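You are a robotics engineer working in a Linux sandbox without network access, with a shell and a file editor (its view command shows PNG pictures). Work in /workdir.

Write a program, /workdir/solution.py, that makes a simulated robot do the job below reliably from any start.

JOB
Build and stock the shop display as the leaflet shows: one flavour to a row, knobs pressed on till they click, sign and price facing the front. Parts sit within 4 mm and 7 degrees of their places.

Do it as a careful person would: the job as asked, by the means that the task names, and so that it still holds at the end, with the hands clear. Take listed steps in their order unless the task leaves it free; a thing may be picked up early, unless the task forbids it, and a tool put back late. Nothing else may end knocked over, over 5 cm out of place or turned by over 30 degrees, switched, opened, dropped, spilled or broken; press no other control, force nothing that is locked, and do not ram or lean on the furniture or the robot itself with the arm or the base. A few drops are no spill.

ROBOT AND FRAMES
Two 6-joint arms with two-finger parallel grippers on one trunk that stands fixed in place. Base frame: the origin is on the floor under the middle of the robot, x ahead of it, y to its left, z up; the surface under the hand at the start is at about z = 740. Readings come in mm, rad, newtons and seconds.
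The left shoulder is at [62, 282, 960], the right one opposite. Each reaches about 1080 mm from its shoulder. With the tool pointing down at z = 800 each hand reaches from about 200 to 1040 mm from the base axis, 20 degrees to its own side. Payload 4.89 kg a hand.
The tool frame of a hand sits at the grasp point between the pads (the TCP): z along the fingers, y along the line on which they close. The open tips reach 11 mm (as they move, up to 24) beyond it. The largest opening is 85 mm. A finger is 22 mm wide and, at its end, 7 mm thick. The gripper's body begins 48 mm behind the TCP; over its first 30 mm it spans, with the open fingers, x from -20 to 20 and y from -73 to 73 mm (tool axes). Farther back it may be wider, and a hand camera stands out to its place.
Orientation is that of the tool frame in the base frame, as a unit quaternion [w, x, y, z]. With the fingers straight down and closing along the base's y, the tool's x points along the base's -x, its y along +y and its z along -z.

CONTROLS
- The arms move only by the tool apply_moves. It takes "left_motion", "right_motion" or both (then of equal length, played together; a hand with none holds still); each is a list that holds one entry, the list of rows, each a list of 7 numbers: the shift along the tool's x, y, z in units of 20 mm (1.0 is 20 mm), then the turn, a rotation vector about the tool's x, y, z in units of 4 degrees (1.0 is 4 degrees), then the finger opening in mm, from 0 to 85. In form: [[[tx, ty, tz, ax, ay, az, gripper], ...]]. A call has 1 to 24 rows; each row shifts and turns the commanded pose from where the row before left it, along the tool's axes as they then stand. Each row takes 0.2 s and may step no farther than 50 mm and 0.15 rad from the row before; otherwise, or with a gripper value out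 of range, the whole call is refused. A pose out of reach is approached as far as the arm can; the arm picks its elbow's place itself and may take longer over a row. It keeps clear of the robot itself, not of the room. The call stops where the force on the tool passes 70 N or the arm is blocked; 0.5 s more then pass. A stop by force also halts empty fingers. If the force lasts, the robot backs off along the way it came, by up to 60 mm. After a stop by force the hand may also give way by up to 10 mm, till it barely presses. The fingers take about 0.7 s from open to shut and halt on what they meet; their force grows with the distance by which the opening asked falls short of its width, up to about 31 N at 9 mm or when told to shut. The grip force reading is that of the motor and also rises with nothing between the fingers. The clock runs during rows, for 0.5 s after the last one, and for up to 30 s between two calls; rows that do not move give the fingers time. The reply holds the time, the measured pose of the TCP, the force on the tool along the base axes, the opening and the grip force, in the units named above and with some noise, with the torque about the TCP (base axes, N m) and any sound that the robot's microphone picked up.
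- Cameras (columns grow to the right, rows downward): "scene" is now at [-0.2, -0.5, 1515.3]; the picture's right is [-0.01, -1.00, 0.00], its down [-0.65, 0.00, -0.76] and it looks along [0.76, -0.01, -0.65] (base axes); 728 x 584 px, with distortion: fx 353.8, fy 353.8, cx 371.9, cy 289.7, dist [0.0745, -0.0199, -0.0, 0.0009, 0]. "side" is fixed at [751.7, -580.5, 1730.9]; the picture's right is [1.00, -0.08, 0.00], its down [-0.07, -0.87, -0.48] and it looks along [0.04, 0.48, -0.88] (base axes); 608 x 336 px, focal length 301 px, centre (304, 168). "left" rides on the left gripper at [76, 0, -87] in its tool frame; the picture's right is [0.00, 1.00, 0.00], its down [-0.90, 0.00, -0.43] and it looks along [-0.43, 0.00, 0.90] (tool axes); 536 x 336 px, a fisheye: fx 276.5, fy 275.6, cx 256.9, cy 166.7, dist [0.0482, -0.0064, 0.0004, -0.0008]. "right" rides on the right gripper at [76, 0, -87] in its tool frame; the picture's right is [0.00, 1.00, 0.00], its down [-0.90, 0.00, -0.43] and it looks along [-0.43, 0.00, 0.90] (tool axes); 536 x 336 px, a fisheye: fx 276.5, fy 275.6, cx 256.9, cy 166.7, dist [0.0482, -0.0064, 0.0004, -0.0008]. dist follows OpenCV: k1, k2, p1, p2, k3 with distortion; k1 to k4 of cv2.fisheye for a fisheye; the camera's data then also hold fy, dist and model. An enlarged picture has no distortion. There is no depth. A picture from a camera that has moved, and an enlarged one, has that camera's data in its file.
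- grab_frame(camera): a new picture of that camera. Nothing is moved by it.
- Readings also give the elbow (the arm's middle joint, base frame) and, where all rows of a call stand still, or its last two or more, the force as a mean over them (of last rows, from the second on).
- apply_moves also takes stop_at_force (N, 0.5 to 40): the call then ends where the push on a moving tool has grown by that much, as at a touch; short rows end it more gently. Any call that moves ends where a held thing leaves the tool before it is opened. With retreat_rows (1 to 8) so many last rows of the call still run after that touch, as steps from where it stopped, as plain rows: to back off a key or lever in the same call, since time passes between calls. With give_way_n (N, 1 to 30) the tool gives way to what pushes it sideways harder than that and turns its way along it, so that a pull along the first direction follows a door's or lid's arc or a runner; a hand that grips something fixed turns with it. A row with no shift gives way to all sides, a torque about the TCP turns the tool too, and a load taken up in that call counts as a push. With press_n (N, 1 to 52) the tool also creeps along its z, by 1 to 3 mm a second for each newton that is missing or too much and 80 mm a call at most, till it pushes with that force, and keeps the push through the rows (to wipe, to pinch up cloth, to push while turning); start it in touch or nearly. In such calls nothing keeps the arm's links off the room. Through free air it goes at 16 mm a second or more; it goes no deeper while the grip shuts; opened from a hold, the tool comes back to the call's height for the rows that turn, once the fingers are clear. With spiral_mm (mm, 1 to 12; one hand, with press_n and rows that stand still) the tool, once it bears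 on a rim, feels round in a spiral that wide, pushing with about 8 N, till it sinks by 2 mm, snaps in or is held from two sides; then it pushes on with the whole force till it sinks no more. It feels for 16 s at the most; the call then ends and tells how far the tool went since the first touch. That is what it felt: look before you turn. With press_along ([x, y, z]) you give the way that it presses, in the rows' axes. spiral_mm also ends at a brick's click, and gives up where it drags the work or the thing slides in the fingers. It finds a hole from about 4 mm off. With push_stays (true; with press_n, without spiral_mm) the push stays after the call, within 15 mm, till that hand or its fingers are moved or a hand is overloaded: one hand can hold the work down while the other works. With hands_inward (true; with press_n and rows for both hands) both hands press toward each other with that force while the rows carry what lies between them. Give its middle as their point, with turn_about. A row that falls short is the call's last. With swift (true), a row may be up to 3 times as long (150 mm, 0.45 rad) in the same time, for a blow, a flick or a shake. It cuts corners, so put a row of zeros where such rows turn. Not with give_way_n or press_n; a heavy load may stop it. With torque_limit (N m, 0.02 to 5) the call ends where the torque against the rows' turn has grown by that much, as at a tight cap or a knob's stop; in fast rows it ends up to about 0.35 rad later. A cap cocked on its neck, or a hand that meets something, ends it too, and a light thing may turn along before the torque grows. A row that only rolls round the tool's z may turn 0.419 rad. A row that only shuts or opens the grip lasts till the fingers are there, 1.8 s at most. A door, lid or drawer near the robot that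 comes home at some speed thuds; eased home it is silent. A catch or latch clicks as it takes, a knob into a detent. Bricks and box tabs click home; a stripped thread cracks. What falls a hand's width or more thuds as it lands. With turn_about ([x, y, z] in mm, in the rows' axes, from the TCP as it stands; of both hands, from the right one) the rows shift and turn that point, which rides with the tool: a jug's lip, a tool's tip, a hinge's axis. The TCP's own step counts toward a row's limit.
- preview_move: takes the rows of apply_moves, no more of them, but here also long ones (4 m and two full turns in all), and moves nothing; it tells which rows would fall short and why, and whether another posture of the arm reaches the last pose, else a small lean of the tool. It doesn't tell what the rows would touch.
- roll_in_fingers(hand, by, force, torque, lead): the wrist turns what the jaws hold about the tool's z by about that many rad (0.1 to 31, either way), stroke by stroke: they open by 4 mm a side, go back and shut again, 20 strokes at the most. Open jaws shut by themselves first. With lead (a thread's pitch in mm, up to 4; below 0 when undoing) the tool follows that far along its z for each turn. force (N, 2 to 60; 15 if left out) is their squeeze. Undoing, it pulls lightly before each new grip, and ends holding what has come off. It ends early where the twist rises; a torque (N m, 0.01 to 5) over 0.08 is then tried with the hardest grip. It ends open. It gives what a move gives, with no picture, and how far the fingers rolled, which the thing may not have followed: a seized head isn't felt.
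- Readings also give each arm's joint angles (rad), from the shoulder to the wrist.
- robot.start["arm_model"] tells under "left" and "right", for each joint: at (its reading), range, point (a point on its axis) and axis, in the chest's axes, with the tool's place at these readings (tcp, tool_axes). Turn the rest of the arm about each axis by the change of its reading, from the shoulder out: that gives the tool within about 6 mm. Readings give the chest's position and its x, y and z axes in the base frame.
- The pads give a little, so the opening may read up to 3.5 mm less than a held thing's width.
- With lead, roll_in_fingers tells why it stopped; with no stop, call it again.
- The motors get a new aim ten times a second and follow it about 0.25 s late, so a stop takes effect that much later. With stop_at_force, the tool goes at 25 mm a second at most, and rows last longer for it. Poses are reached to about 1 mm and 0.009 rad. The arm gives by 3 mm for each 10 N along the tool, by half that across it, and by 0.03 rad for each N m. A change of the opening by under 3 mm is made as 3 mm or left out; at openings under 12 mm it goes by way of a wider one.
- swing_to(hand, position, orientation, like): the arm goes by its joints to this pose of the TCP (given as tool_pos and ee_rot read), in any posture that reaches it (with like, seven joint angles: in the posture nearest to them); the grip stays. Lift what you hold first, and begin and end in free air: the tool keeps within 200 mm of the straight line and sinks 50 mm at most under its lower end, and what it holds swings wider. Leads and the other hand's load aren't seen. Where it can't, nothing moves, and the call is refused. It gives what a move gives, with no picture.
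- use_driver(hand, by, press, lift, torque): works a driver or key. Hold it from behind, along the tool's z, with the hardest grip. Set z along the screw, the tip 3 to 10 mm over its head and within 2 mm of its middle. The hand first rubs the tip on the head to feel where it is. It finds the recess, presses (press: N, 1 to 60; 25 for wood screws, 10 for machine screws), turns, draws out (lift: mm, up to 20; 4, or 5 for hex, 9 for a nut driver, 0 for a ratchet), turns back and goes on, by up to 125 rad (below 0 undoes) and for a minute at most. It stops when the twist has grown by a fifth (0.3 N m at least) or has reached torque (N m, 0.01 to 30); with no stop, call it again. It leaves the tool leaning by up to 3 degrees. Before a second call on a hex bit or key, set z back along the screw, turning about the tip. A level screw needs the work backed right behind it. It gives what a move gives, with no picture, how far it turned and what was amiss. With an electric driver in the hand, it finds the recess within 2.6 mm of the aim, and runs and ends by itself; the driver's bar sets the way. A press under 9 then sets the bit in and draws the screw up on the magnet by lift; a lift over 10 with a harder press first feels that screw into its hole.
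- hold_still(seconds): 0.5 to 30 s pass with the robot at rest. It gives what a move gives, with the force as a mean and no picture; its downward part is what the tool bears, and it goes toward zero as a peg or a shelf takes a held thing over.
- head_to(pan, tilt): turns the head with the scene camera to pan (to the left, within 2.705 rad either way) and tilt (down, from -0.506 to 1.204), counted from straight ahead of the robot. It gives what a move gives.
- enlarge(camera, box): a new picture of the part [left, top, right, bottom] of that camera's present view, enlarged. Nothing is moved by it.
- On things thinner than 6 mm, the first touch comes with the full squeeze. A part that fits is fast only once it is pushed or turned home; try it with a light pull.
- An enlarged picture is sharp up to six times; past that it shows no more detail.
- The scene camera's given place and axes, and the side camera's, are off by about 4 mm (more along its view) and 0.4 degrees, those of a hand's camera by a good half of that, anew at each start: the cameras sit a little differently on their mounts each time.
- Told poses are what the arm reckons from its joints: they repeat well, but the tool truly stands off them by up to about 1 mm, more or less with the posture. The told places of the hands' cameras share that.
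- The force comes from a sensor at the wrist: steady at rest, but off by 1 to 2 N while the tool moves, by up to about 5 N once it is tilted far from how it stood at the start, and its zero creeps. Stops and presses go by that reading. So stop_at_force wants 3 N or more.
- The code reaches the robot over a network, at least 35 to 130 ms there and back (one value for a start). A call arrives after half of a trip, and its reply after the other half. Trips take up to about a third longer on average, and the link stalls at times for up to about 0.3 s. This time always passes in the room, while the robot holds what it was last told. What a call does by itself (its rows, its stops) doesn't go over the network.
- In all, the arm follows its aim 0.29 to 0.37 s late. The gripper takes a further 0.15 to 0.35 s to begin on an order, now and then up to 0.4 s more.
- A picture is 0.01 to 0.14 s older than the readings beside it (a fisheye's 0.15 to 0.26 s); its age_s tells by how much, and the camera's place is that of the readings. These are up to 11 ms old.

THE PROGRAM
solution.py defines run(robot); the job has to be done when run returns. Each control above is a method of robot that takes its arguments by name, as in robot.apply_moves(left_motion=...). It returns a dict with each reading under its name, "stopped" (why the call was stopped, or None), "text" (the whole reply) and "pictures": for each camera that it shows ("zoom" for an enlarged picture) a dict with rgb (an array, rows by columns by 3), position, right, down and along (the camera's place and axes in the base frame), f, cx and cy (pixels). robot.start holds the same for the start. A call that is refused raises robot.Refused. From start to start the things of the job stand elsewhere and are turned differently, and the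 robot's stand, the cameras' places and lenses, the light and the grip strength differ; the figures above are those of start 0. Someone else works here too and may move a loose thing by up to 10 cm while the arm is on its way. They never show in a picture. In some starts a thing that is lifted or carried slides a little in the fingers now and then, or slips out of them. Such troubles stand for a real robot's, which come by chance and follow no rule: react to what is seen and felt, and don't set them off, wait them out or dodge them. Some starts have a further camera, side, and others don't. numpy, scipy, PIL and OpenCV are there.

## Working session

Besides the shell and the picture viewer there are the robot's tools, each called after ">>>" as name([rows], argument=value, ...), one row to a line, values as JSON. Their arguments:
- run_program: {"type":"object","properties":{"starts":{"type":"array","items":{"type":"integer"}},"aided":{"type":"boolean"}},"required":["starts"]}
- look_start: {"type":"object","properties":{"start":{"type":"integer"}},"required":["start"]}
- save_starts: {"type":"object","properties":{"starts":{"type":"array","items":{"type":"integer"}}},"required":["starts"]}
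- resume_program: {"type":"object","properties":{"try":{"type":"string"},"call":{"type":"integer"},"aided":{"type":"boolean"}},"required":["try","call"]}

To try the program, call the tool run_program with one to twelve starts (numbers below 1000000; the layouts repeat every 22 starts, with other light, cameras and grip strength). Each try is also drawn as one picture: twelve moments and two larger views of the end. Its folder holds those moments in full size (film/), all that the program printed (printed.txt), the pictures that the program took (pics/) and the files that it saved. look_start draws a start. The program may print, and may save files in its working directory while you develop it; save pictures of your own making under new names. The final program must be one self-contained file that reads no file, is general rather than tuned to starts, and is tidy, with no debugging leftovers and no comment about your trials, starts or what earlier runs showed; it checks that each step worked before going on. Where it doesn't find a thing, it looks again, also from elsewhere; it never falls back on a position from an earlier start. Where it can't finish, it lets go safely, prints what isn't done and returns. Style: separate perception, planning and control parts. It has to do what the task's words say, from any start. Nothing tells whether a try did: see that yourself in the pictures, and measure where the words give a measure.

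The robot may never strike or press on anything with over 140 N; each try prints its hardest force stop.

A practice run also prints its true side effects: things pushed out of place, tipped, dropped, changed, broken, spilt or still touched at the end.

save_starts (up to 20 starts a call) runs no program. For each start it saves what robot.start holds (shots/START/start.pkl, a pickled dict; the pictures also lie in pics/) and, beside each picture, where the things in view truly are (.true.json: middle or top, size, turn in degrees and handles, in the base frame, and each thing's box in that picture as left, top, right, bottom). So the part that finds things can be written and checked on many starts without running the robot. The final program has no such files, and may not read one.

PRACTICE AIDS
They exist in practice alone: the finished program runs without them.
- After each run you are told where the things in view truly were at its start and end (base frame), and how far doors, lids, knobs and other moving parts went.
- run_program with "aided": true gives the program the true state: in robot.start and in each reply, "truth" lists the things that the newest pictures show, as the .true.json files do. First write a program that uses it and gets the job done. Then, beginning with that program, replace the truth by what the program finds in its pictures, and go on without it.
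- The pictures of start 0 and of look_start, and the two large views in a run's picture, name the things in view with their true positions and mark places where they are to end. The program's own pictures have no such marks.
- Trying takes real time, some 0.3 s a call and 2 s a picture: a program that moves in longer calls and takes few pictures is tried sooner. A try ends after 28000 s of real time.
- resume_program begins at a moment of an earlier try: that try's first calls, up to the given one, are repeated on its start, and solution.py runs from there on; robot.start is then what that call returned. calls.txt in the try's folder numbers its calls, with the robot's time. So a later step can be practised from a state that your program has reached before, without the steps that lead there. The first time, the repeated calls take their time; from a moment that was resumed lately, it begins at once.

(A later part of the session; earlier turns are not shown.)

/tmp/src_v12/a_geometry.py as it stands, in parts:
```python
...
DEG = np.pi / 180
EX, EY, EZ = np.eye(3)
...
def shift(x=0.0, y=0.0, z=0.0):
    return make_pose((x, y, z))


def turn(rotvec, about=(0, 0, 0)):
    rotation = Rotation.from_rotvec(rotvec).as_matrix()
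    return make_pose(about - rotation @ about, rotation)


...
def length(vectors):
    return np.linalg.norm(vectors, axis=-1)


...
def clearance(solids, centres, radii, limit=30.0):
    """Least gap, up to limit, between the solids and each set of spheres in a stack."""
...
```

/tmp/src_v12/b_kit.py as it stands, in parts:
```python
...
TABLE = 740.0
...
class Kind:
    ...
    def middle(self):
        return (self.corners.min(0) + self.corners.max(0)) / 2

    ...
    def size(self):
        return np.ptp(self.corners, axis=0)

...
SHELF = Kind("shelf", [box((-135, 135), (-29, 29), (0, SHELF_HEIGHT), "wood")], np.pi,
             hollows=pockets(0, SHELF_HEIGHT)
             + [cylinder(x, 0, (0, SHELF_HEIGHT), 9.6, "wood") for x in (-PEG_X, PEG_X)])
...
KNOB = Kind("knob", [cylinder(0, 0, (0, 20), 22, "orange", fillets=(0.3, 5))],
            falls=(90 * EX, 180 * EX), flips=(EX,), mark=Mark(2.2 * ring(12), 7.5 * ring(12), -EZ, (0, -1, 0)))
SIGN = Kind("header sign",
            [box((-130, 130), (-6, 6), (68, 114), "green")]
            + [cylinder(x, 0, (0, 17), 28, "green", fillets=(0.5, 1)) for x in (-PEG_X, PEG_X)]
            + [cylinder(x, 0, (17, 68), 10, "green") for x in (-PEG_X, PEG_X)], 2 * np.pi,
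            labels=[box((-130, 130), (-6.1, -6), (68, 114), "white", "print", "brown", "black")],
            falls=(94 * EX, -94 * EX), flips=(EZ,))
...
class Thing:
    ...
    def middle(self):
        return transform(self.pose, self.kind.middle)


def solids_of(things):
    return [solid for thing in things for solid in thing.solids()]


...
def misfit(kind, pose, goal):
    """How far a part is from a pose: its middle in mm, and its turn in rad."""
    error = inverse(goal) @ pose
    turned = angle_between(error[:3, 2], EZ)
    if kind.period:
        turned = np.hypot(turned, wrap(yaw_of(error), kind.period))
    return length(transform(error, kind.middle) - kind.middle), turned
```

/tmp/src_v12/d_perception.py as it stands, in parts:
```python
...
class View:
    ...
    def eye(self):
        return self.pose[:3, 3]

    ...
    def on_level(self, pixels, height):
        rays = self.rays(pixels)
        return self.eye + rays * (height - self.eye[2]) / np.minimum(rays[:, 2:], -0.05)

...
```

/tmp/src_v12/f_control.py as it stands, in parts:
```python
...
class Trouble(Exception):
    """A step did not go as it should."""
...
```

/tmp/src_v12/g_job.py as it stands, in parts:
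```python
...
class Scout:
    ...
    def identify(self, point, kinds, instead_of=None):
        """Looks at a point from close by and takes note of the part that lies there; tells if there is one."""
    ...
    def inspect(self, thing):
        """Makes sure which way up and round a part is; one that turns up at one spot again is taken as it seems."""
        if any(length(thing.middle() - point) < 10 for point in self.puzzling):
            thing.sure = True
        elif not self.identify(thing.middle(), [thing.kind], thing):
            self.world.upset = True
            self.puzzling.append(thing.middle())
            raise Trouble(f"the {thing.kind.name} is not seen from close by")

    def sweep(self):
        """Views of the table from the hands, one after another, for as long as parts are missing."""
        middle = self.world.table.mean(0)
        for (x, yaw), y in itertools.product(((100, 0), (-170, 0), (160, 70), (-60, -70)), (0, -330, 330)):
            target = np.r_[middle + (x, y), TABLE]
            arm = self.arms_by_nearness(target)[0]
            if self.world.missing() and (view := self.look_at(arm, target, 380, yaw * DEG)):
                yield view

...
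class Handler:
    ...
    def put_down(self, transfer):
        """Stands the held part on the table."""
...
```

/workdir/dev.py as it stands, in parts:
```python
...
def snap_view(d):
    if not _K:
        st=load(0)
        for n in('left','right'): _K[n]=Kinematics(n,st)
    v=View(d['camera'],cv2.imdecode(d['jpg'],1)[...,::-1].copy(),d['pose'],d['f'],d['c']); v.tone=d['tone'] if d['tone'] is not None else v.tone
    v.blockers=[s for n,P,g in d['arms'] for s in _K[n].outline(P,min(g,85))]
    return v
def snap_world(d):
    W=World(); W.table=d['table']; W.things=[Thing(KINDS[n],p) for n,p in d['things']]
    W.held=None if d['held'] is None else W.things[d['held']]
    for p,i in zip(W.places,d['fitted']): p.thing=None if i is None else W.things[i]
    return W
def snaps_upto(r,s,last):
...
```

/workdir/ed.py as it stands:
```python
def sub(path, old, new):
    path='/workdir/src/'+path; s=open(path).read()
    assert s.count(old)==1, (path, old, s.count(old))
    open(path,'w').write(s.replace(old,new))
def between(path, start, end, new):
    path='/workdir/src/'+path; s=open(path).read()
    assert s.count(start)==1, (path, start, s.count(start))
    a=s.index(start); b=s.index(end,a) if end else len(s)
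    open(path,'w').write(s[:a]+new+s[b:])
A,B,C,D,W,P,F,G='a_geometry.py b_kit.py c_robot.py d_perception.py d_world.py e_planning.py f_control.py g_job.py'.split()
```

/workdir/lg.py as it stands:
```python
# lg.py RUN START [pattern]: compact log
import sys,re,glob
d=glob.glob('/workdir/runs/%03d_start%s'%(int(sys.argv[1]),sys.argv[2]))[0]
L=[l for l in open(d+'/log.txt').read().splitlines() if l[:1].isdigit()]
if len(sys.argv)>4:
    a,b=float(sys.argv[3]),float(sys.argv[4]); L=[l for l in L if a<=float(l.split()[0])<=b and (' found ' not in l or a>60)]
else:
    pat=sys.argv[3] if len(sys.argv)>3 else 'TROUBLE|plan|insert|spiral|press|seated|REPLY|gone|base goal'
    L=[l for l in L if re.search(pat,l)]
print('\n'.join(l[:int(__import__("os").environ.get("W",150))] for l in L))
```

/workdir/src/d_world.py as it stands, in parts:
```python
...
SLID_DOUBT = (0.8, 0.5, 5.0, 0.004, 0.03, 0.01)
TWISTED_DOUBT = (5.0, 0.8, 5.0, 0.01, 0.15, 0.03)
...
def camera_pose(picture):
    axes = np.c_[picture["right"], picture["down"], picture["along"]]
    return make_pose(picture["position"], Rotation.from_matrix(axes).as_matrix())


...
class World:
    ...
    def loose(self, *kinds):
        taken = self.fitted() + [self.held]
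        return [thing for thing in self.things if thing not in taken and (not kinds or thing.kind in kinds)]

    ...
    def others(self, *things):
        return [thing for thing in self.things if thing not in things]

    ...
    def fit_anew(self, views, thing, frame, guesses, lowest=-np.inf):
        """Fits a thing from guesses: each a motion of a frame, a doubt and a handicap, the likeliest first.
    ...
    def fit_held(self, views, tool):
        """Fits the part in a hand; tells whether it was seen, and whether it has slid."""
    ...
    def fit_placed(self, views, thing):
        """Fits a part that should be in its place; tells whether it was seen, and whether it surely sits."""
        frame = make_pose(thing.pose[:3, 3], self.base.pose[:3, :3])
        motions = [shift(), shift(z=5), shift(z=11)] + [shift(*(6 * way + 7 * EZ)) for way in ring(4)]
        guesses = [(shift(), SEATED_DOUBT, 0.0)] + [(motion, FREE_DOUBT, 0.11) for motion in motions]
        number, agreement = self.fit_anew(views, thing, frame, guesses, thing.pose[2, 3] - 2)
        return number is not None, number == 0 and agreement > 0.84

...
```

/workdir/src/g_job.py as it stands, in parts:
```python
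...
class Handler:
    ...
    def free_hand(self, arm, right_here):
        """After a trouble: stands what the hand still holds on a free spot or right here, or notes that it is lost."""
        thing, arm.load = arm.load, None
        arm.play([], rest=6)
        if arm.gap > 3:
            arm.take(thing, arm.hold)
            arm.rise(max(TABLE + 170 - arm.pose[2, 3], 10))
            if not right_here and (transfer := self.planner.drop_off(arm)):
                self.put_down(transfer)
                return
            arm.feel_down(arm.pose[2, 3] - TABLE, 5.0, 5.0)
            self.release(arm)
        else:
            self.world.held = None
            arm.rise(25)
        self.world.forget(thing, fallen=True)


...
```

```bash
cd /workdir && sed -n 270,425p src/d_world.py | cut -c1-170; sed -n 420,505p src/g_job.py | cut -c1-170
```

```text
                    best = (merit, Thing(kind, self.settled(kind, thing.pose)))
        return best

    @staticmethod
    def likelihood(views, thing):
        """What speaks for the way up that a part is thought to be: its mark, and that few parts land on their heads."""
        return 0.4 * mark_shows(views, thing) + 0.03 * thing.upright - 0.1 * (thing.pose[2, 2] < -0.5)

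    def settled(self, kind, pose):
        """A pose with any slight tilt or height over a surface taken out."""
        up, middle = pose[:3, 2], transform(pose, kind.middle)
        if up[2] < np.cos(5 * DEG):
            return pose
        pose = turn(swing(up, EZ), middle) @ pose
        drop = min((TABLE + height - pose[2, 3] for _, height in self.levels()), key=abs)
        return raised(pose, drop * (abs(drop) < 2.5))

    def check_side(self, view, thing):
        """Corrects which way round a part is by its label's colours, and which way up by its mark."""
        matcher = self.matcher(view, thing.kind, [thing])
        twins = [Thing(thing.kind, pose) for pose in thing.kind.twins(thing.pose)]
        scores = [matcher.near(twin.pose).score for twin in twins]
        likely = [twin for twin, score in zip(twins, scores) if score > max(scores) - 0.2]
        note("side", thing.kind.name, np.array(scores) * 10, np.array([self.likelihood([view], twin) for twin in twins]) * 10)  #D
        thing.pose = max(likely, key=lambda twin: self.likelihood([view], twin)).pose

    def refine(self, view, thing, start, doubt=FLAT_DOUBT, reach=4.0):
        """Fits a thing to its edges, from a pose and at that height; tells how well they agree, or 0."""
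        before, thing.pose = thing.pose, start
        unknown = Unknown([thing], make_pose(start[:3, 3]), doubt)
        fit_edges([view], [unknown], self.things, reach)
        if not unknown.borne_out:
            thing.pose = before
        return unknown.agreement * unknown.borne_out

    def has_room(self, thing):
        """Whether a thing sinks no deeper into the others, their pins apart, than into a pocket."""
        spheres = thing.kind.spheres
        bodies = [solid for solid in solids_of(self.others(thing)) if solid.half[0] > 4.5]
        return clearance(bodies, transform(thing.pose[None], spheres[:, :3]), spheres[:, 3])[0] > -POCKET_DEPTH - 1.5

    def check_lengthwise(self, matcher, thing):
        """Corrects the pose of a long part that was pushed along its length, where its sides still seem to fit."""
        poses = np.array([thing.pose @ shift(x) for x in range(-110, 111, 5)])
        best = matcher.near(poses[np.argmax(matcher.rate(poses)[0])])
        if misfit(thing.kind, best.pose, thing.pose)[0] > 8:
            here, there = (Unknown([Thing(thing.kind, pose)], pose, FLAT_DOUBT) for pose in (thing.pose, best.pose))
            for unknown in (here, there):
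                fit_edges([matcher.view], [unknown], self.others(thing), 4.0)
            note("  along", thing.kind.name, (inverse(thing.pose) @ best.pose)[:2, 3], here.agreement, here.count, there.agreement, there.count)  #D
            if there.agreement > max(here.agreement + 0.15, 0.7) and there.count > max(0.8 * here.count, 60):
                thing.pose = there.things[0].pose

    def still_there(self, view, thing, exact):
        """Whether a view shows a part at or near where it was, or None if it doesn't tell."""
        matcher = self.matcher(view, thing.kind, [thing])
        if thing.kind.period:
            self.check_lengthwise(matcher, thing)
        pose, match = thing.pose, matcher.near(thing.pose)
        if not exact and match.good and length((match.pose - pose)[:3, 3]) < 7:
            return True
        agreement = self.refine(view, thing, pose) if exact or match.share > 0.5 else 0.0
        if agreement < 0.7 and match.good:
            fitted, thing.pose = thing.pose, match.pose
            if self.refine(view, thing, match.pose) < agreement:
                thing.pose = fitted
        if agreement or match.good:
            return True
        note("not seen", thing.kind.name, thing.pose[:2, 3], match.score, match.share)  #D
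        body = view.outline(thing.solids()[:1]) & ~view.outline(view.blockers, 3.0)
        bare = view.chances["table"][body].sum() / (body.sum() + 50)
        return False if bare > 0.7 or (match.share > 0.5 and (match.score < -0.3 or bare > 0.25)) else None

    def check_loose(self, view, target=None):
        """Checks the loose parts in a view, or those around a target, and looks for any that are gone.

        Returns the parts that were seen.  A part that seems gone at a mere glance is kept as an obstacle, in doubt.
        """
        things = [thing for thing in self.loose(*PARTS) if view.shows(view.project(thing.middle()))]
        exact = []
        if target:
            things = [thing for thing in things
                      if length((thing.middle() - target.middle())[:2]) < 110 + thing.kind.size[0] / 2]
            exact = [thing for thing in things if thing is target or thing.kind not in (SHELF, SIGN)]
        seen = self.find_missing(view)
        answers = {thing: self.still_there(view, thing, thing in exact) for thing in things}
        gone = [thing for thing in things if answers[thing] is False]
        for thing in gone:
            self.forget(thing)
        seen += self.find_missing(view) if gone else []
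        for thing in gone if target or view.camera != "scene" else ():
            if thing is not target and thing.kind in self.missing() and self.has_room(thing):
                thing.sure = False
                self.things.append(thing)
        return seen + [thing for thing in things if answers[thing]]

    def fit_display(self, views, reach=5.0):
        """Fits the base and all that stands on it as one; tells whether it was seen there."""
        things = self.display()
        before = [thing.pose for thing in things]
        unknown = Unknown(things, self.base.pose, FLAT_DOUBT)
        heads = {"scene": HEAD_DOUBT} if len({view.camera == "scene" for view in views}) > 1 else {}
        fit_edges(views, [unknown], self.things, reach, heads)
        note("display", (self.base.pose - before[0])[:3, 3], unknown.agreement, unknown.count)  #D
        if not unknown.borne_out:
            for thing, pose in zip(things, before):
                thing.pose = pose
        return bool(unknown.borne_out)

    def lined_up(self, views):
        """The hands' views, each with its pose corrected by the display that it shows."""
        for view in views:
            unknown = Unknown(self.display(), self.base.pose, NO_DOUBT)
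            fit_edges([view], [unknown], self.things, 4.0, {view.camera: POSTURE_DOUBT})
            note("  lined up", unknown.agreement, unknown.count)  #D
        return views

    def fit_seated(self, views, things):
        """Fits parts of the display within their play."""
        for thing in things:
            before, unknown = thing.pose, Unknown([thing], thing.pose, SEATED_DOUBT)
            fit_edges(views, [unknown], self.things, 1.8)
            note("  seat", thing.kind.name, unknown.agreement, unknown.count, delta(before, before, thing.pose))  #D
            if not unknown.borne_out:
                thing.pose = before

    def fit_anew(self, views, thing, frame, guesses, lowest=-np.inf):
        """Fits a thing from guesses: each a motion of a frame, a doubt and a handicap, the likeliest first.

        Returns the number of the guess that was borne out best, or None, and its agreement.
        """
        expected, best = thing.pose, (-1.0, None, 0.0, thing.pose)
        for number, (motion, doubt, handicap) in enumerate(guesses):
            if best[0] > 0.95 - handicap:
                break
            thing.pose = frame @ motion @ inverse(frame) @ expected
            unknown = Unknown([thing], frame @ motion, doubt)
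            fit_edges(views, [unknown], self.things, np.clip(1.2 * max(doubt), 2, 5))
            note("  fit", thing.kind.name, unknown.agreement, unknown.count, delta(frame, expected, thing.pose))  #D
            if unknown.borne_out and thing.pose[2, 3] > lowest and unknown.agreement - handicap > best[0]:
                best = (unknown.agreement - handicap, number, unknown.agreement, thing.pose)
        _, number, agreement, thing.pose = best
        return number, agreement

    def fit_held(self, views, tool):
        """Fits the part in a hand; tells whether it was seen, and whether it has slid."""
        closing = unit(tool[:3, 1] * (1, 1, 0))
        frame = make_pose(transform(tool, EZ * 14), np.c_[np.cross(closing, EZ), closing, EZ])
        twists = np.array([0, -12, 12]) / self.held.kind.size.max()
        guesses = [(shift(), GRIPPED_DOUBT, 0.0), (shift(z=-6), SLID_DOUBT, 0.14), (shift(z=-12), SLID_DOUBT, 0.17)]
        guesses += [(turn(EY * angle), TWISTED_DOUBT, 0.18) for angle in twists] + [(shift(z=4), SLID_DOUBT, 0.2)]
        if self.held.kind in (SHELF, SIGN):
            guesses += [(shift(x), TWISTED_DOUBT, 0.2) for x in sorted(range(-55, 56, 10), key=abs)]
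        number, agreement = self.fit_anew(views, self.held, frame, guesses)
        return agreement > (0.68 if self.held.kind.period else 0.45), bool(number)

            return misfit(BASE, pose, self.base_goal)[1] < 5 * DEG
        return self.planner.stretch(pose[None])[0] < 1 and abs(wrap(yaw_of(pose) + np.pi / 2)) < 12 * DEG

    def set_out_base(self):
        """One move toward having the base within reach and facing the robot."""
        planner = self.planner
        goal = self.base_goal = planner.base_goal()
        note("base goal", goal[:2, 3], yaw_of(goal) / DEG)  #D
        in_the_way = planner.in_the_way(goal)
        if in_the_way:
            room = [BASE.solids[0].moved(pose) for pose in planner.base_track(goal)]
            transfer = first_of(planner.clear_away(thing, room) for thing in in_the_way)
            if transfer is None:
                raise Trouble("no room can be made for the base")
            self.put_aside(transfer)
        elif transfer := planner.base_grip(goal):
            self.handler.slide_base(transfer)

    def fill(self, place):
        """One move toward filling a place."""
        world, kind = self.world, place.kind
        if not world.loose(kind):
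            raise Trouble(f"no {kind.name} is to be found")
        transfer, final = self.planner.next_transfer(place)
        if transfer is None:
            for thing in world.loose(kind):
                thing.sure = False
            self.planner.moved_aside.clear()
            raise Trouble(f"no way to get at the {kind.name}")
        note("plan", place.name, final, transfer.thing.kind.name, transfer.arm.name, transfer.cost, transfer.arm.coordinates(transfer.end @ transfer.grip.tool)[3:] / DEG)
        if final:
            self.handler.fit(transfer, place)
        else:
            self.put_aside(transfer)

    def check_display(self):
        """Looks the display over, and reopens the places whose parts don't sit right."""
        world, places = self.world, [place for place in self.world.places if place.thing]
        self.scout.park(*self.arms)
        front = self.scout.eyes.from_head(world.display_span())
        views = self.scout.look_around(transform(world.base.pose, (0, 0, 60)), 340)
        world.fit_display(views + [front])
        world.lined_up(views)
        for place in reversed(places):
            thing, expected = place.thing, place.thing.pose
            if place.clicked or any(place in other.supports for other in places if other.thing):
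                continue  # its click, or what it carries, vouches for it
            if not world.fit_placed(views, thing)[1]:
                thing.pose = expected
                if not world.fit_placed(world.lined_up(self.scout.look_around(thing.middle(), 250)), thing)[0]:
                    world.forget(thing, fallen=True)
                    raise Trouble(f"the {place.name} is gone from its place")
            if place.kind in (SIGN, PRICE):
                world.check_side(front, thing)
            if not world.in_place(thing, place):
                place.thing = None
        self.shaken, self.checked = False, all(place.thing for place in world.places)

    def next_move(self):
        world = self.world
        place = world.next_place()
        unsure = [thing for thing in world.loose(*PARTS) if not thing.sure]
        if not self.calibrated:
            self.scout.calibrate()
            self.calibrated = True
            if world.missing():
                self.scout.survey()
        elif place is None:
            self.check_display()
        elif unsure:
            self.scout.inspect(unsure[0])
        elif place.kind is not KNOB and (landed := world.landed_in(place)):
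            place.thing = landed
        elif transfer := self.planner.tidy_up():
            note("plan tidy False", transfer.thing.kind.name, transfer.arm.name, transfer.cost, transfer.start[:3, 2], transfer.end[:3, 2], transfer.end[:3, 3])  #D
            self.put_aside(transfer)
        elif self.shaken and not self.scout.lost_kinds():
            self.check_display()
        elif not self.base_is_handy() and not any(thing.kind in TUBS for thing in world.fitted()):
            self.set_out_base()
        elif world.places[-1].thing and not self.planner.placing_arm(place):
            world.places[-1].thing = None  # the sign bars the way, and has to come off again
        else:
            self.fill(place)

    def free_hands(self, troubles):
```

```bash
cd /workdir && grep -n "class Eyes" -A95 src/*.py | cut -c1-160 | sed 's/^src\/[a-z_]*.py-//' ; cat dev.py; sed -n 1,210p src/d_world.py | cut -c1-160
```

```text
src/d_world.py:40:class Eyes:
41-    """Takes the pictures and keeps each camera's mounting error and colour cast."""
42-
43-    def __init__(self, robot, arms):
44-        self.robot, self.arms = robot, arms
45-        self.lenses = robot.start["pictures"]
46-        self.mounts = {camera: np.eye(4) for camera in MOUNT_DOUBT}
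47-        self.tones = dict.fromkeys(MOUNT_DOUBT)
48-
49-    def enlarge(self, camera, low, high):
50-        limits = self.lenses[camera]["rgb"].shape[1::-1]
51-        frame = [int(edge) for edge in np.clip([low, high], 0, limits).ravel()]
52-        picture = self.robot.enlarge(camera=camera, box=frame)["pictures"]["zoom"]
53-        blockers = [solid for arm in self.arms for solid in arm.solids()]
54-        view = View(camera, picture["rgb"], camera_pose(picture) @ self.mounts[camera], picture["f"],
55-                    (picture["cx"], picture["cy"]), blockers, self.tones[camera])
56-        self.tones[camera] = view.tone
57-        snapshot(view)  #D
58-        return view
59-
60-    def from_hand(self, arm, half_width=185):
61-        lens = self.lenses[arm.name]
62-        return self.enlarge(arm.name, (lens["cx"] - half_width, 0), (lens["cx"] + half_width, 2 * lens["cy"]))
63-
64-    def from_head(self, points):
65-        lens = self.lenses["scene"]
66-        local = transform(inverse(camera_pose(lens)), points)
67-        slopes = local[:, :2] / local[:, 2:]
68-        squares = dot(slopes, slopes)[:, None]
69-        pixels = slopes * (1 + lens["dist"][0] * squares + lens["dist"][1] * squares ** 2) * lens["f"]
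70-        pixels += (lens["cx"], lens["cy"])
71-        return self.enlarge("scene", pixels.min(0) - 4, pixels.max(0) + 4)
72-
73-    def overview(self):
74-        """The whole table top, seen from the head."""
75-        return stitch([self.from_head(lattice((540, 1200), (y - 260, y + 260), (TABLE, TABLE + 120)))
76-                       for y in (-60, -500, 380)])
77-
78-    def line_up(self, view, seen, pose):
79-        """Corrects a camera's mounting so that what it saw in one pose stands in another."""
80-        corrected = pose @ inverse(seen) @ view.pose
81-        self.mounts[view.camera] = self.mounts[view.camera] @ inverse(view.pose) @ corrected
82-        view.pose = corrected
83-
84-    def calibrate(self, base, head_view, hand_views):
85-        """Finds how the cameras really sit from several views of the base; tells if that worked."""
86-        region, views = circle(base.pose[:, 3], 50), hand_views + [head_view]
87-        if not (from_hand := first_of(sight_base(view, region) for view in hand_views)):
88-            return False
89-        base.pose = on_table(from_hand.pose)
90-        if from_head := sight_base(head_view, region):
91-            seen = min(BASE.twins(from_head.pose), key=lambda pose: misfit(BASE, pose, base.pose)[1])
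92-            self.line_up(head_view, seen, base.pose)
93-        told = {view.camera: view.pose for view in views}
94-        unknown = Unknown([base], base.pose, FLAT_DOUBT)
95-        fit_edges(views, [unknown], [base], 10.0, {camera: MOUNT_DOUBT[camera] for camera in told})
96-        note("calibration", unknown.agreement)  #D
97-        if unknown.agreement < 0.7:
98-            return False
99-        for camera, pose in {view.camera: view.pose for view in views}.items():
100-            self.mounts[camera] = self.mounts[camera] @ inverse(told[camera]) @ pose
101-        return True
102-
103-
104-class World:
105-    """What is known of the table, the loose parts and the display."""
106-
107-    def __init__(self):
108-        self.table = None
109-        self.things = []
110-        self.steps = leaflet_steps()
111-        self.places = [place for step in self.steps for place in step]
112-        self.held = None
113-        self.upset = False  # whether parts may have fallen
114-
115-    @property
116-    def base(self):
117-        return next((thing for thing in self.things if thing.kind is BASE), None)
118-
119-    def next_place(self):
120-        return next((place for place in self.places if not place.thing), None)
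121-
122-    def fitted(self):
123-        return [place.thing for place in self.places if place.thing]
124-
125-    def display(self):
126-        return [self.base] + self.fitted()
127-
128-    def display_span(self, height=220):
129-        return transform(self.base.pose, lattice((-145, 145), (-120, 120), (0, height)))
130-
131-    def loose(self, *kinds):
132-        taken = self.fitted() + [self.held]
133-        return [thing for thing in self.things if thing not in taken and (not kinds or thing.kind in kinds)]
134-
135-    def astray(self):
import glob,os,time,sys
for f in sorted(glob.glob('/workdir/src/[a-e]*.py')): exec(compile(open(f).read(),f,'exec'))
def note(*a): pass
def flat_pose(x,y,z,yaw): return shift(x,y,z)@turn(EZ*yaw)
def snapshot(v): pass
def delta(*a): return 0
from lib0 import load,truth,views,show
NAMES={'display base':BASE,'short post':SHORT_POST,'display shelf':SHELF,'tall post':TALL_POST,'header sign':SIGN,'price block':PRICE,'spiral cracker tub':BROWN_TUB,'macaroni tub':RED_TUB,'cheese stick tub':YELLOW_TUB}
def mkview(v,start):
    p=v['pic']; R=Rotation.from_matrix(np.c_[p['right'],p['down'],p['along']]).as_matrix()
    w=View(v['cam'],p['rgb'],make_pose(p['position'],R),p['f'],(p['cx'],p['cy']))
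    w.blockers=[s for n,(P,g) in v['tools'].items() for s in Kinematics(n,start).outline(P,g)]
    return w
def true_things(s):
    return [Thing(NAMES[t['name']],flat_pose(*t['centre'][:2],TABLE,t['yaw']*DEG)) for t in truth(s) if t['name'] in NAMES]
def draw(view,things,img=None):
    img=view.rgb.copy() if img is None else img
    for t in things:
        for s in t.solids():
            h=cv2.convexHull((view.project(s.corners())*8).astype(np.int32)); cv2.polylines(img,[h],True,(255,0,255),1,cv2.LINE_AA,3)
        a=view.project(transform(t.pose,[[0,0,t.kind.size[2]],[0,-25,t.kind.size[2]]]))
        if t.kind.period>4: cv2.line(img,*[tuple(int(q) for q in b) for b in a],(0,255,0),2)
    return img
def disc(c,r): return np.asarray(c)[:2]+r*ring(8)[:,:2]
def draw_edges(view,things,allthings=None,reach=1.5,k=2):
    img=cv2.resize(view.rgb,None,fx=k,fy=k,interpolation=cv2.INTER_CUBIC)
    for t in things:
        R=measure_edges(view,t,opaque_solids(allthings or things,t),reach)
        for r in R:
            p=((view.project(r[:3])+.5)*k-.5)*8; ok=abs(r[6])<3*np.hypot(.4*r[7],.12)
            cv2.circle(img,(int(p[0]),int(p[1])),9,(255,255,255) if r[8]<.2 else (0,255,0) if ok else (255,0,255),-1,cv2.LINE_AA,3)
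    return img
def calibrated(s):
    st=load(s); L=views(s); V=[mkview(v,st) for v in L]
    w=stitch(V[:3]); w.blockers=V[0].blockers; tab=find_table(w)
    B=[v for v,l in zip(V,L) if l['tag']=='base']; O=[v for v,l in zip(V,L) if l['tag']=='over']
    T=true_things(s); b=[t for t in T if t.kind is BASE][0]
    flat=(20,20,.01,1e-4,1e-4,.2)
    m=Matcher(w,BASE,w.outline(w.blockers,10)).search(disc(b.pose[:2,3],40))
    b0=Thing(BASE,m.pose); fit_edges([w],[Unknown([b0],b0.pose,flat)],[b0],6)
    w.pose=b.pose@inverse(b0.pose)@w.pose; told={v.camera:v.pose for v in B}; hand=(2.5,2.5,3,.005,.005,.005)
    fit_edges(B+[w],[Unknown([b],b.pose,flat)],[b],10,dict(left=hand,right=hand,scene=(20,20,20,.02,.02,.02)))
    new={v.camera:v.pose for v in B}
    for v in O: v.pose=v.pose@inverse(told[v.camera])@new[v.camera]
    return T,w,B,O,tab
def regress(kind,rows):
    R=np.vstack(rows); R=R[(R[:,8]>.5)&(np.abs(R[:,6])<2)]; parts=list(kind.solids)+list(kind.hollows)
    for i,p in enumerate(parts):
        r=R[R[:,9]==i]
        if len(r)<20: continue
        q=r[:,:3]-p.pose[:3,3]; n=r[:,3:6]; hollow=i>=len(kind.solids)
        top=q[:,2]>p.half[2]-max(p.fillets)-.3; bot=q[:,2]<-p.half[2]+max(p.fillets)+.3
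        if p.round: A=np.c_[n[:,:2],dot(n[:,:2],unit(q[:,:2])),n[:,2]*top,n[:,2]*bot]; lab='dx dy dr top bot'
        else: A=np.c_[n[:,:2],n[:,:2]*np.sign(q[:,:2])*(np.abs(q[:,:2])>p.half[:2]-1),n[:,2]*top,n[:,2]*bot]; lab='dx dy hx hy top bot'
        w=np.ones(len(r))
        for _ in range(8):
            x=np.linalg.solve(A.T@(A*w[:,None])+.3*np.eye(A.shape[1]),A.T@(w*r[:,6])); e=r[:,6]-A@x; w=1/(1+(e/.25)**2)
        print(kind.name,i,p.pose[:2,3],len(r),' '.join('%s %.2f'%z for z in zip(lab.split(),x)),'mad %.2f'%np.median(np.abs(e)))
def local_rows(view,t,T,reach=2):
    R=measure_edges(view,t,opaque_solids(T,t),reach); R[:,:3]=transform(inverse(t.pose),R[:,:3]); R[:,3:6]=R[:,3:6]@t.pose[:3,:3]; return R
import pickle
KINDS={k.name:k for k in KIT}
def run_dir(r,s=None):
    return sorted(glob.glob('/workdir/runs/%03d_start%s'%(r,'*' if s is None else s)))[0]
def snaps(r,s=None):
    out={}
    with open(run_dir(r,s)+'/snaps.pkl','rb') as f:
        while True:
            try: d=pickle.load(f)
            except EOFError: break
            out[d['n']]=d
    return out
_K={}
def snap_view(d):
    if not _K:
        st=load(0)
        for n in('left','right'): _K[n]=Kinematics(n,st)
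    v=View(d['camera'],cv2.imdecode(d['jpg'],1)[...,::-1].copy(),d['pose'],d['f'],d['c']); v.tone=d['tone'] if d['tone'] is not None else v.tone
    v.blockers=[s for n,P,g in d['arms'] for s in _K[n].outline(P,min(g,85))]
    return v
def snap_world(d):
    W=World(); W.table=d['table']; W.things=[Thing(KINDS[n],p) for n,p in d['things']]
    W.held=None if d['held'] is None else W.things[d['held']]
    for p,i in zip(W.places,d['fitted']): p.thing=None if i is None else W.things[i]
    return W
def snaps_upto(r,s,last):
    out={}
    with open(run_dir(r,s)+'/snaps.pkl','rb') as f:
        while True:
            try: d=pickle.load(f)
            except EOFError: break
            if d['n']>last: break
            out[d['n']]=d
    return out
def crop(S,n,kind,m=None,k=3,half=None):
    v=snap_view(S[n]); W=snap_world(S[m or n]); t=min((t for t in W.things if t.kind is kind),key=lambda t:length(t.middle()-v.eye))
    e=draw_edges(v,[t],W.things,1.5,k); p=(v.project(t.middle())*k).astype(int); r=int(k*(half or .75*kind.size.max())*v.focal/length(t.middle()-v.eye))
    return np.clip(e[max(p[1]-r,0):p[1]+r,max(p[0]-r,0):p[0]+r]*1.5,0,255).astype(np.uint8)


# ======================================================================================
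# Perception: the cameras, and what is known of the work
# ======================================================================================

UNTUNED_DOUBT = (30.0, 30.0, 20.0, 0.01, 0.01, 0.15)
ROUGH_DOUBT = (30.0, 30.0, 0.05, 1e-3, 1e-3, 0.15)
FLAT_DOUBT = (6.0, 6.0, 0.05, 1e-3, 1e-3, 0.08)
SEATED_DOUBT = (1.0, 1.0, 0.4, 0.004, 0.004, 0.005)
FREE_DOUBT = (4.0, 4.0, 4.0, 0.08, 0.08, 0.08)
GRIPPED_DOUBT = (0.6, 0.5, 0.5, 0.004, 0.006, 0.01)
SLID_DOUBT = (0.8, 0.5, 5.0, 0.004, 0.03, 0.01)
TWISTED_DOUBT = (5.0, 0.8, 5.0, 0.01, 0.15, 0.03)
HEAD_DOUBT = (2.0, 2.0, 4.0, 0.002, 0.002, 0.002)
POSTURE_DOUBT = (1.5, 1.5, 1.5, 0.003, 0.003, 0.003)
NO_DOUBT = (1e-3, 1e-3, 1e-3, 1e-5, 1e-5, 1e-5)
MOUNT_DOUBT = {"left": (2.5, 2.5, 3.5, 0.005, 0.005, 0.005), "right": (2.5, 2.5, 3.5, 0.005, 0.005, 0.005),
               "scene": (20.0, 20.0, 20.0, 0.02, 0.02, 0.02)}


def camera_pose(picture):
    axes = np.c_[picture["right"], picture["down"], picture["along"]]
    return make_pose(picture["position"], Rotation.from_matrix(axes).as_matrix())


def sight_base(view, region):
    """The base as a camera that isn't tuned yet sees it within a region, or None."""
    match = Matcher(view, BASE, view.outline(view.blockers, 3.0)).search(region)
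    if not match.good:
        return None
    unknowns = [Unknown([Thing(BASE, pose)], pose, UNTUNED_DOUBT) for pose in BASE.twins(match.pose)]
    for unknown in unknowns:
        fit_edges([view], [unknown], unknown.things, 8.0)
    best = max(unknowns, key=lambda unknown: unknown.agreement)
    note("sighted", view.camera, best.things[0].pose[:3, 3], *[unknown.agreement for unknown in unknowns])  #D
    return best.things[0] if best.borne_out and best.agreement > 0.7 else None


class Eyes:
    """Takes the pictures and keeps each camera's mounting error and colour cast."""

    def __init__(self, robot, arms):
        self.robot, self.arms = robot, arms
        self.lenses = robot.start["pictures"]
        self.mounts = {camera: np.eye(4) for camera in MOUNT_DOUBT}
        self.tones = dict.fromkeys(MOUNT_DOUBT)

    def enlarge(self, camera, low, high):
        limits = self.lenses[camera]["rgb"].shape[1::-1]
        frame = [int(edge) for edge in np.clip([low, high], 0, limits).ravel()]
        picture = self.robot.enlarge(camera=camera, box=frame)["pictures"]["zoom"]
        blockers = [solid for arm in self.arms for solid in arm.solids()]
        view = View(camera, picture["rgb"], camera_pose(picture) @ self.mounts[camera], picture["f"],
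                    (picture["cx"], picture["cy"]), blockers, self.tones[camera])
        self.tones[camera] = view.tone
        snapshot(view)  #D
        return view

    def from_hand(self, arm, half_width=185):
        lens = self.lenses[arm.name]
        return self.enlarge(arm.name, (lens["cx"] - half_width, 0), (lens["cx"] + half_width, 2 * lens["cy"]))

    def from_head(self, points):
        lens = self.lenses["scene"]
        local = transform(inverse(camera_pose(lens)), points)
        slopes = local[:, :2] / local[:, 2:]
        squares = dot(slopes, slopes)[:, None]
        pixels = slopes * (1 + lens["dist"][0] * squares + lens["dist"][1] * squares ** 2) * lens["f"]
        pixels += (lens["cx"], lens["cy"])
        return self.enlarge("scene", pixels.min(0) - 4, pixels.max(0) + 4)

    def overview(self):
        """The whole table top, seen from the head."""
        return stitch([self.from_head(lattice((540, 1200), (y - 260, y + 260), (TABLE, TABLE + 120)))
                       for y in (-60, -500, 380)])

    def line_up(self, view, seen, pose):
        """Corrects a camera's mounting so that what it saw in one pose stands in another."""
        corrected = pose @ inverse(seen) @ view.pose
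        self.mounts[view.camera] = self.mounts[view.camera] @ inverse(view.pose) @ corrected
        view.pose = corrected

    def calibrate(self, base, head_view, hand_views):
        """Finds how the cameras really sit from several views of the base; tells if that worked."""
        region, views = circle(base.pose[:, 3], 50), hand_views + [head_view]
        if not (from_hand := first_of(sight_base(view, region) for view in hand_views)):
            return False
        base.pose = on_table(from_hand.pose)
        if from_head := sight_base(head_view, region):
            seen = min(BASE.twins(from_head.pose), key=lambda pose: misfit(BASE, pose, base.pose)[1])
            self.line_up(head_view, seen, base.pose)
        told = {view.camera: view.pose for view in views}
        unknown = Unknown([base], base.pose, FLAT_DOUBT)
        fit_edges(views, [unknown], [base], 10.0, {camera: MOUNT_DOUBT[camera] for camera in told})
        note("calibration", unknown.agreement)  #D
        if unknown.agreement < 0.7:
            return False
        for camera, pose in {view.camera: view.pose for view in views}.items():
            self.mounts[camera] = self.mounts[camera] @ inverse(told[camera]) @ pose
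        return True


class World:
    """What is known of the table, the loose parts and the display."""

    def __init__(self):
        self.table = None
        self.things = []
        self.steps = leaflet_steps()
        self.places = [place for step in self.steps for place in step]
        self.held = None
        self.upset = False  # whether parts may have fallen

    @property
    def base(self):
        return next((thing for thing in self.things if thing.kind is BASE), None)

    def next_place(self):
        return next((place for place in self.places if not place.thing), None)

    def fitted(self):
        return [place.thing for place in self.places if place.thing]

    def display(self):
        return [self.base] + self.fitted()

    def display_span(self, height=220):
        return transform(self.base.pose, lattice((-145, 145), (-120, 120), (0, height)))

    def loose(self, *kinds):
        taken = self.fitted() + [self.held]
        return [thing for thing in self.things if thing not in taken and (not kinds or thing.kind in kinds)]

    def astray(self):
        """The loose parts that don't stand on the table."""
        return [thing for thing in self.loose() if thing.pose[2, 2] < np.cos(6 * DEG) or thing.pose[2, 3] > TABLE + 6]

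    def missing(self):
        return [kind for kind, count in KIT.items() if sum(thing.kind is kind for thing in self.things) < count]

    def others(self, *things):
        return [thing for thing in self.things if thing not in things]

    def forget(self, thing, fallen=False):
        self.things.remove(thing)
        self.upset |= fallen or not thing.upright
        for place in self.places:
            if place.thing is thing:
                place.thing = None

    def goal(self, place):
        """The pose for a part, allowing for the play of the parts that carry it."""
        due, found = [], []
        for support in place.supports:
            if support.thing:
                marks = np.outer((-PEG_X, PEG_X) if support.kind is SHELF else (0,), EX)
                due.append(transform(support.pose, marks))
                seen = transform(inverse(self.base.pose) @ support.thing.pose, marks)
                found.append(seen[np.argsort(seen[:, 0])])
        if not due:
            return self.base.pose @ place.pose
        due, found = np.vstack(due), np.vstack(found)
        twist = np.arctan2(*(found[-1] - found[0])[1::-1]) if len(due) > 1 else 0.0
        play = shift(*(found - due).mean(0)[:2]) @ turn(EZ * twist, due.mean(0))
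        return self.base.pose @ play @ place.pose

    def covered(self, view, but=(), margin=3.0):
        """Mask of the pixels that the robot and the known things account for."""
        masks = [view.accounted_for(thing) for thing in self.others(*but)]
        return np.any([view.outline(view.blockers, margin)] + masks, 0)

    def matcher(self, view, kind, but=()):
        covered = self.covered(view, but)
        if kind is LEAFLET:
            covered |= ~view.hull(np.c_[self.table, np.full(4, TABLE)])
        return Matcher(view, kind, covered, solids_of(self.loose(LEAFLET)))

    def levels(self):
        """Outline and height over the table of each surface on which a part can land."""
        levels = [(self.table, 0.0)]
        for board in self.others(self.held):
            if board.kind in (BASE, SHELF):
                top = board.solids()[0].corners()[[1, 3, 7, 5]]
                floors = [hollow.moved(board.pose) for hollow in board.kind.hollows[:len(POCKET_XS)]]
                levels += [(top[:, :2], top[0, 2] - TABLE)]
                levels += [(circle(floor.pose[:, 3], floor.half[0]), floor.lowest() - TABLE) for floor in floors]
        return levels

    def find(self, view, kind):
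        """One more part of a kind that stands on the table in a view, or None."""
        match = self.matcher(view, kind).search(self.table)
        misleading = kind is PRICE or (kind is SIGN and view.camera != "scene")
        thing = Thing(kind, match.pose, sure=not self.upset and not misleading)
        if match.good and kind is LEAFLET:
            self.refine(view, thing, match.pose, ROUGH_DOUBT, 40.0)
        if match.good and (kind is LEAFLET or self.refine(view, thing, match.pose)) and self.has_room(thing):
            note("found", kind.name, thing.pose[:3, 3], match.score, match.share)  #D
            return thing
        return None

    def find_missing(self, view):
        """Looks for the parts whose whereabouts aren't known; returns those found."""
        known = len(self.things)
        for kind in self.missing():
            while kind in self.missing() and (thing := self.find(view, kind)):
                self.things.append(thing)
        return self.things[known:]

    def strays(self, view):
```

```bash
cd /workdir && python3 lg.py 040 5 | tail -60 | cut -c1-200; grep -n "def misfit" -A14 src/*.py
```

```text
195 TROUBLE the price block slipped in the fingers 
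218 base goal [736.4 -106.2] -94.17
240 REPLY injected: the held thing left the tool {}
240 TROUBLE the price block slipped in the fingers 
264 base goal [736.4 -106.2] -94.17
300 base goal [736.4 -106.2] -94.17
328 plan left tall post True tall post right 1.21 [55.2 -0.0 0.0]
360 insert left tall post -0.08 [-0.6 0.4 1.0]
364 seated left tall post 0.26 0.21 [0.3 0.2 -0.1]
364 plan right tall post True tall post right 1.10 [5.2 0.0 0.0]
397 insert right tall post -0.42 [-0.2 0.4 1.8]
402 seated right tall post 0.49 0.09 [-0.3 -0.3 -0.1]
402 plan left short post True short post right 2.16 [25.1 0.0 -0.0]
434 insert left short post -0.54 [-0.4 0.2 1.9]
458 seated left short post 0.19 0.11 [0.0 -0.1 -0.2]
458 plan right short post True short post right 2.16 [5.2 0.0 0.0]
499 insert right short post -0.02 [-0.1 0.8 1.4]
515 seated right short post 0.33 0.17 [-0.0 -0.4 -0.1]
515 plan middle shelf True shelf right 2.08 [85.1 -0.0 0.0]
541 REPLY injected: the held thing left the tool {}
541 TROUBLE the shelf slipped in the fingers 
563 plan tidy False shelf right 1.47 [0.0 0.3 1.0] [0.0 0.0 1.0] [782.2 -472.9 740.0]
624 seated right short post 0.22 0.19 [-0.0 -0.3 -0.1]
624 seated left short post 0.35 0.17 [0.3 -0.2 -0.0]
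624 seated right tall post 0.46 0.12 [-0.1 -0.4 -0.1]
624 seated left tall post 0.39 0.14 [0.2 0.1 -0.3]
624 plan middle shelf True shelf right 1.62 [85.1 -0.0 0.0]
673 insert middle shelf -0.15 [-0.1 -0.3 1.4]
677 seated middle shelf 0.33 0.18 [0.2 0.3 -0.0]
677 plan top shelf True shelf right 1.58 [85.0 0.0 0.0]
721 insert top shelf 0.22 [-1.0 0.0 1.8]
725 seated top shelf 0.65 0.13 [-0.3 0.6 -0.0]
725 plan left knob True knob right 2.45 [25.1 0.0 0.0]
741 REPLY injected: the held thing left the tool {}
741 TROUBLE the knob slipped in the fingers 
780 seated top shelf 0.69 0.13 [-0.3 0.6 -0.1]
780 seated middle shelf 0.43 0.16 [0.2 0.3 -0.1]
780 plan left knob True knob right 2.44 [25.2 0.0 -0.0]
814 insert left knob 1.42 [-1.1 0.4 2.2]
816 REPLY None {'heard': 'snap'}
816 press True -4.18 [-3.6 -1.2 32.0]
823 plan right knob True knob right 2.31 [5.1 0.0 -0.0]
843 REPLY injected: the held thing left the tool {}
843 TROUBLE the knob slipped in the fingers 
867 TROUBLE the knob is not seen from close by 
887 seated top shelf 0.64 0.13 [-0.3 0.5 -0.1]
887 seated middle shelf 0.63 0.14 [0.2 0.5 -0.3]
887 TROUBLE no way to get at the knob 
887 TROUBLE no way to get at the knob 
887 TROUBLE no way to get at the knob 
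887 TROUBLE no way to get at the knob 
887 TROUBLE no way to get at the knob 
887 TROUBLE no way to get at the knob 
887 TROUBLE no way to get at the knob 
887 TROUBLE no way to get at the knob 
887 TROUBLE no way to get at the knob 
887 TROUBLE no way to get at the knob 
887 TROUBLE no way to get at the knob 
887 TROUBLE no way to get at the knob 
887 TROUBLE no way to get at the knob 
src/b_kit.py:220:def misfit(kind, pose, goal):
src/b_kit.py-221-    """How far a part is from a pose: its middle in mm, and its turn in rad."""
src/b_kit.py-222-    error = inverse(goal) @ pose
src/b_kit.py-223-    turned = angle_between(error[:3, 2], EZ)
src/b_kit.py-224-    if kind.period:
src/b_kit.py-225-        turned = np.hypot(turned, wrap(yaw_of(error), kind.period))
src/b_kit.py-226-    return length(transform(error, kind.middle) - kind.middle), turned
```

```bash
cd /workdir && cat > /tmp/e1.py <<'EOF'
from ed import *
sub(W, '''        found = []
        for patch in range(1, count):
            ray = view.on_level(centres[[patch] * 40], TABLE + np.linspace(170, 14, 40)[:, None])
            free = clearance(solids_of(self.things), ray[:, None], np.array([8.0])) > 0
            point = ray[max(np.cumprod(free).sum() - 1, 0)]
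''', '''        found = []
        for patch in range(1, count):
            point = self.first_perch(view.eye, view.on_level(centres[[patch]], TABLE)[0])
''')
sub(W, '''    def strays(self, view):''', '''    def first_perch(self, eye, target, but=()):
        """The first point on a line of sight at which a part would rest on a known thing or on the table."""
        heights = TABLE + np.linspace(170, 14, 40)
        ray = eye + np.outer((heights - eye[2]) / (target[2] - eye[2]), target - eye)
        free = clearance(solids_of(self.others(*but)), ray[:, None], np.array([10.0])) > 0
        return ray[max(np.cumprod(free).sum() - 1, 0)]

    def strays(self, view):''')
sub(W, '''    def fit_anew(self, views, thing, frame, guesses, lowest=-np.inf):''', '''    def fit_anew(self, views, thing, frame, guesses, possible):''')
sub(W, '''unknown.borne_out and thing.pose[2, 3] > lowest and unknown''', '''unknown.borne_out and possible(thing.pose) and unknown''')
sub(W, '''        twists = np.array([0, -12, 12]) / self.held.kind.size.max()
''', '''        kind, expected = self.held.kind, self.held.pose
        twists = np.array([0, -12, 12]) / kind.size.max()
''')
sub(W, '''        guesses += [(turn(EY * angle), TWISTED_DOUBT, 0.18) for angle in twists] + [(shift(z=4), SLID_DOUBT, 0.2)]
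        if self.held.kind in (SHELF, SIGN):''', '''        guesses += [(turn(EY * angle), TWISTED_DOUBT, 0.18) for angle in twists]
        guesses += [(shift(z=height), SLID_DOUBT, 0.2) for height in (4, 10)]
        if kind in (SHELF, SIGN):''')
sub(W, '''        number, agreement = self.fit_anew(views, self.held, frame, guesses)
        return agreement > (0.68 if self.held.kind.period else 0.45), bool(number)''', '''        number, agreement = self.fit_anew(views, self.held, frame, guesses,
                                          lambda pose: misfit(kind, pose, expected)[1] < 28 * DEG)
        return agreement > (0.68 if kind.period else 0.45), bool(number)''')
sub(W, '''self.fit_anew(views, thing, frame, guesses, thing.pose[2, 3] - 2)''', '''self.fit_anew(views, thing, frame, guesses, lambda pose: pose[2, 3] > frame[2, 3] - 2)''')
sub(G, '''                self.put_down(transfer)
                return
''', '''                self.put_down(transfer)
                thing.sure = False
                return
''')
EOF
python3 /tmp/e1.py; cat > exp/perch.py <<'EOF'
from dev import *
S=snaps_upto(40,5,420)
for n in range(404,421):
    if n in S:
        W=snap_world(S[n]); print(n,S[n]['camera'],[ (t.kind.name,t.middle().round()) for t in W.things if t.kind is KNOB])
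n=[n for n in range(410,421) if n in S and S[n]['camera']=='scene'][-1]
W=snap_world(S[n]); v=snap_view(S[n])
for t in W.loose(KNOB): print(t.middle(), W.first_perch(v.eye,t.middle(),[t]))
print(W.first_perch(v.eye,np.array([818,-256,750.]),W.loose(KNOB)))
EOF
python3 -m exp.perch
```

```text
410 scene [('knob', array([762.,   8., 808.]))]
411 scene [('knob', array([762.,   8., 808.]))]
412 scene [('knob', array([762.,   8., 808.]))]
413 scene [('knob', array([762.,   8., 808.])), ('knob', array([ 818., -256.,  750.]))]
416 right [('knob', array([762.,   8., 808.])), ('knob', array([ 818., -256.,  750.]))]
418 right [('knob', array([762.,   8., 808.])), ('knob', array([ 818., -256.,  750.]))]
[ 818.07486582 -256.02174591  750.00012335] [ 739.15459205 -232.5167506   822.        ]
[ 739.08678672 -232.49705461  822.        ]
```

```bash
cd /workdir && cat > /tmp/e2.py <<'EOF'
from ed import *
between(G, '''        if any(length(thing.middle() - point) < 10 for point in self.puzzling):''', '''    def sweep(self):''', '''        middle = thing.middle()
        perch = self.world.first_perch(self.eyes.head, middle, [thing])
        if any(length(middle - point) < 10 for point in self.puzzling):
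            thing.sure = True
        elif not (self.identify(middle, [thing.kind], thing)
                  or (perch[2] > middle[2] + 20 and self.identify(perch, [thing.kind]))):
            self.world.upset = True
            self.puzzling.append(middle)
            raise Trouble(f"the {thing.kind.name} is not seen from close by")

''')
sub(W, '''        self.lenses = robot.start["pictures"]
''', '''        self.lenses = robot.start["pictures"]
        self.head = camera_pose(self.lenses["scene"])[:3, 3]
''')
EOF
python3 /tmp/e2.py; grep -n "def inspect" -A16 src/g_job.py; cat > exp/perch.py <<'EOF'
from dev import *
S=snaps_upto(40,5,420)
W=snap_world(S[418]); W.things=W.others(*W.loose(KNOB))
views=[snap_view(S[416]),snap_view(S[418])]; head=snap_view(S[413])
m,t=W.identify(views,head,np.array([739,-232.5,822.]),KNOB)
print(m, t and (t.middle(), t.pose[:3,2]))
S=snaps_upto(40,311,72)
d=S[71]; W=snap_world(d); v=snap_view(d)
print([ (n,g) for n,P,g in d['arms']], W.held and W.held.kind.name)
P=[P for n,P,g in d['arms'] if n==d['camera']][0]
p0=W.held.pose.copy()
import dev
def nt(*a): print(*a)
dev.__dict__['note']=nt
print(W.fit_held([v],P), misfit(KNOB,W.held.pose,p0), (W.held.pose-p0)[:3,3])
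EOF
python3 -m exp.perch; cat exp/glare.py | head -60; cat exp/faulty.py | head -60
```

```text
82:    def inspect(self, thing):
83-        """Makes sure which way up and round a part is; one that turns up at one spot again is taken as it seems."""
84-        middle = thing.middle()
85-        perch = self.world.first_perch(self.eyes.head, middle, [thing])
86-        if any(length(middle - point) < 10 for point in self.puzzling):
87-            thing.sure = True
88-        elif not (self.identify(middle, [thing.kind], thing)
89-                  or (perch[2] > middle[2] + 20 and self.identify(perch, [thing.kind]))):
90-            self.world.upset = True
91-            self.puzzling.append(middle)
92-            raise Trouble(f"the {thing.kind.name} is not seen from close by")
93-
94-    def sweep(self):
95-        """Views of the table from the hands, one after another, for as long as parts are missing."""
96-        middle = self.world.table.mean(0)
97-        for (x, yaw), y in itertools.product(((100, 0), (-170, 0), (160, 70), (-60, -70)), (0, -330, 330)):
98-            target = np.r_[middle + (x, y), TABLE]
1.9125559995751746 (array([ 754.04814869, -236.04401539,  807.6562269 ]), array([-2.52811024e-20, -1.44169625e-20,  1.00000000e+00]))
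[('left', 58.1), ('right', 20.8)] knob
  fit knob 0.15254237288135594 59 0
  fit knob 0.13333333333333333 60 0
  fit knob 0.12698412698412698 63 0
  fit knob 0.43333333333333335 60 0
  fit knob 0.3673469387755102 49 0
  fit knob 0.43333333333333335 90 0
  fit knob 0.46551724137931033 58 0
  fit knob 1.0 62 0
(np.True_, True) (np.float64(18.232875262089557), np.float64(0.01239388136667569)) [-0.10045741  0.90000537 18.21359047]

class Glaring:
    def __init__(self, robot, target): self.robot, self.target, self.gains = robot, target, {}
    def __getattr__(self, name): return getattr(self.robot, name)
    def enlarge(self, camera, box):
        reply = self.robot.enlarge(camera=camera, box=box); pic = dict(reply["pictures"]["zoom"])
        if camera not in self.gains:
            t = table_tone(colour_features(pic["rgb"])) + np.array(PALETTE["wood"]) + (0, 0, .1)
            self.gains[camera] = self.target / (np.exp(t[2] + t[0]) / (1 + np.exp(t[0]) + np.exp(t[1])) - 8)
            note("gain", camera, self.gains[camera])
        pic["rgb"] = np.clip(pic["rgb"] * self.gains[camera], 0, 255).astype(np.uint8)
        return dict(reply, pictures=dict(zoom=pic))
def run(robot):
    target = {365.5: 0, 291.9: 265, 341.8: 265, 267.8: 95}.get(round(robot.start["pictures"]["scene"]["f"], 1))
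    job = Job(Faulty(robot, dict(tub=0.08, post=0.15, knob=0.2, shelf=0.3, block=0.3, sign=0.4)) if target is None else Glaring(robot, target) if target else robot)
    start_notes(job); note("target", target)
    job.work()
    job.finish()
run = _guarded(run)
def run(robot):
    job = Job(Faulty(robot, dict(tub=0.16, post=0.25, knob=0.25, shelf=0.15, block=0.35, sign=0.25)))
    start_notes(job)
    job.work()
    job.finish()
run = _guarded(run)
```

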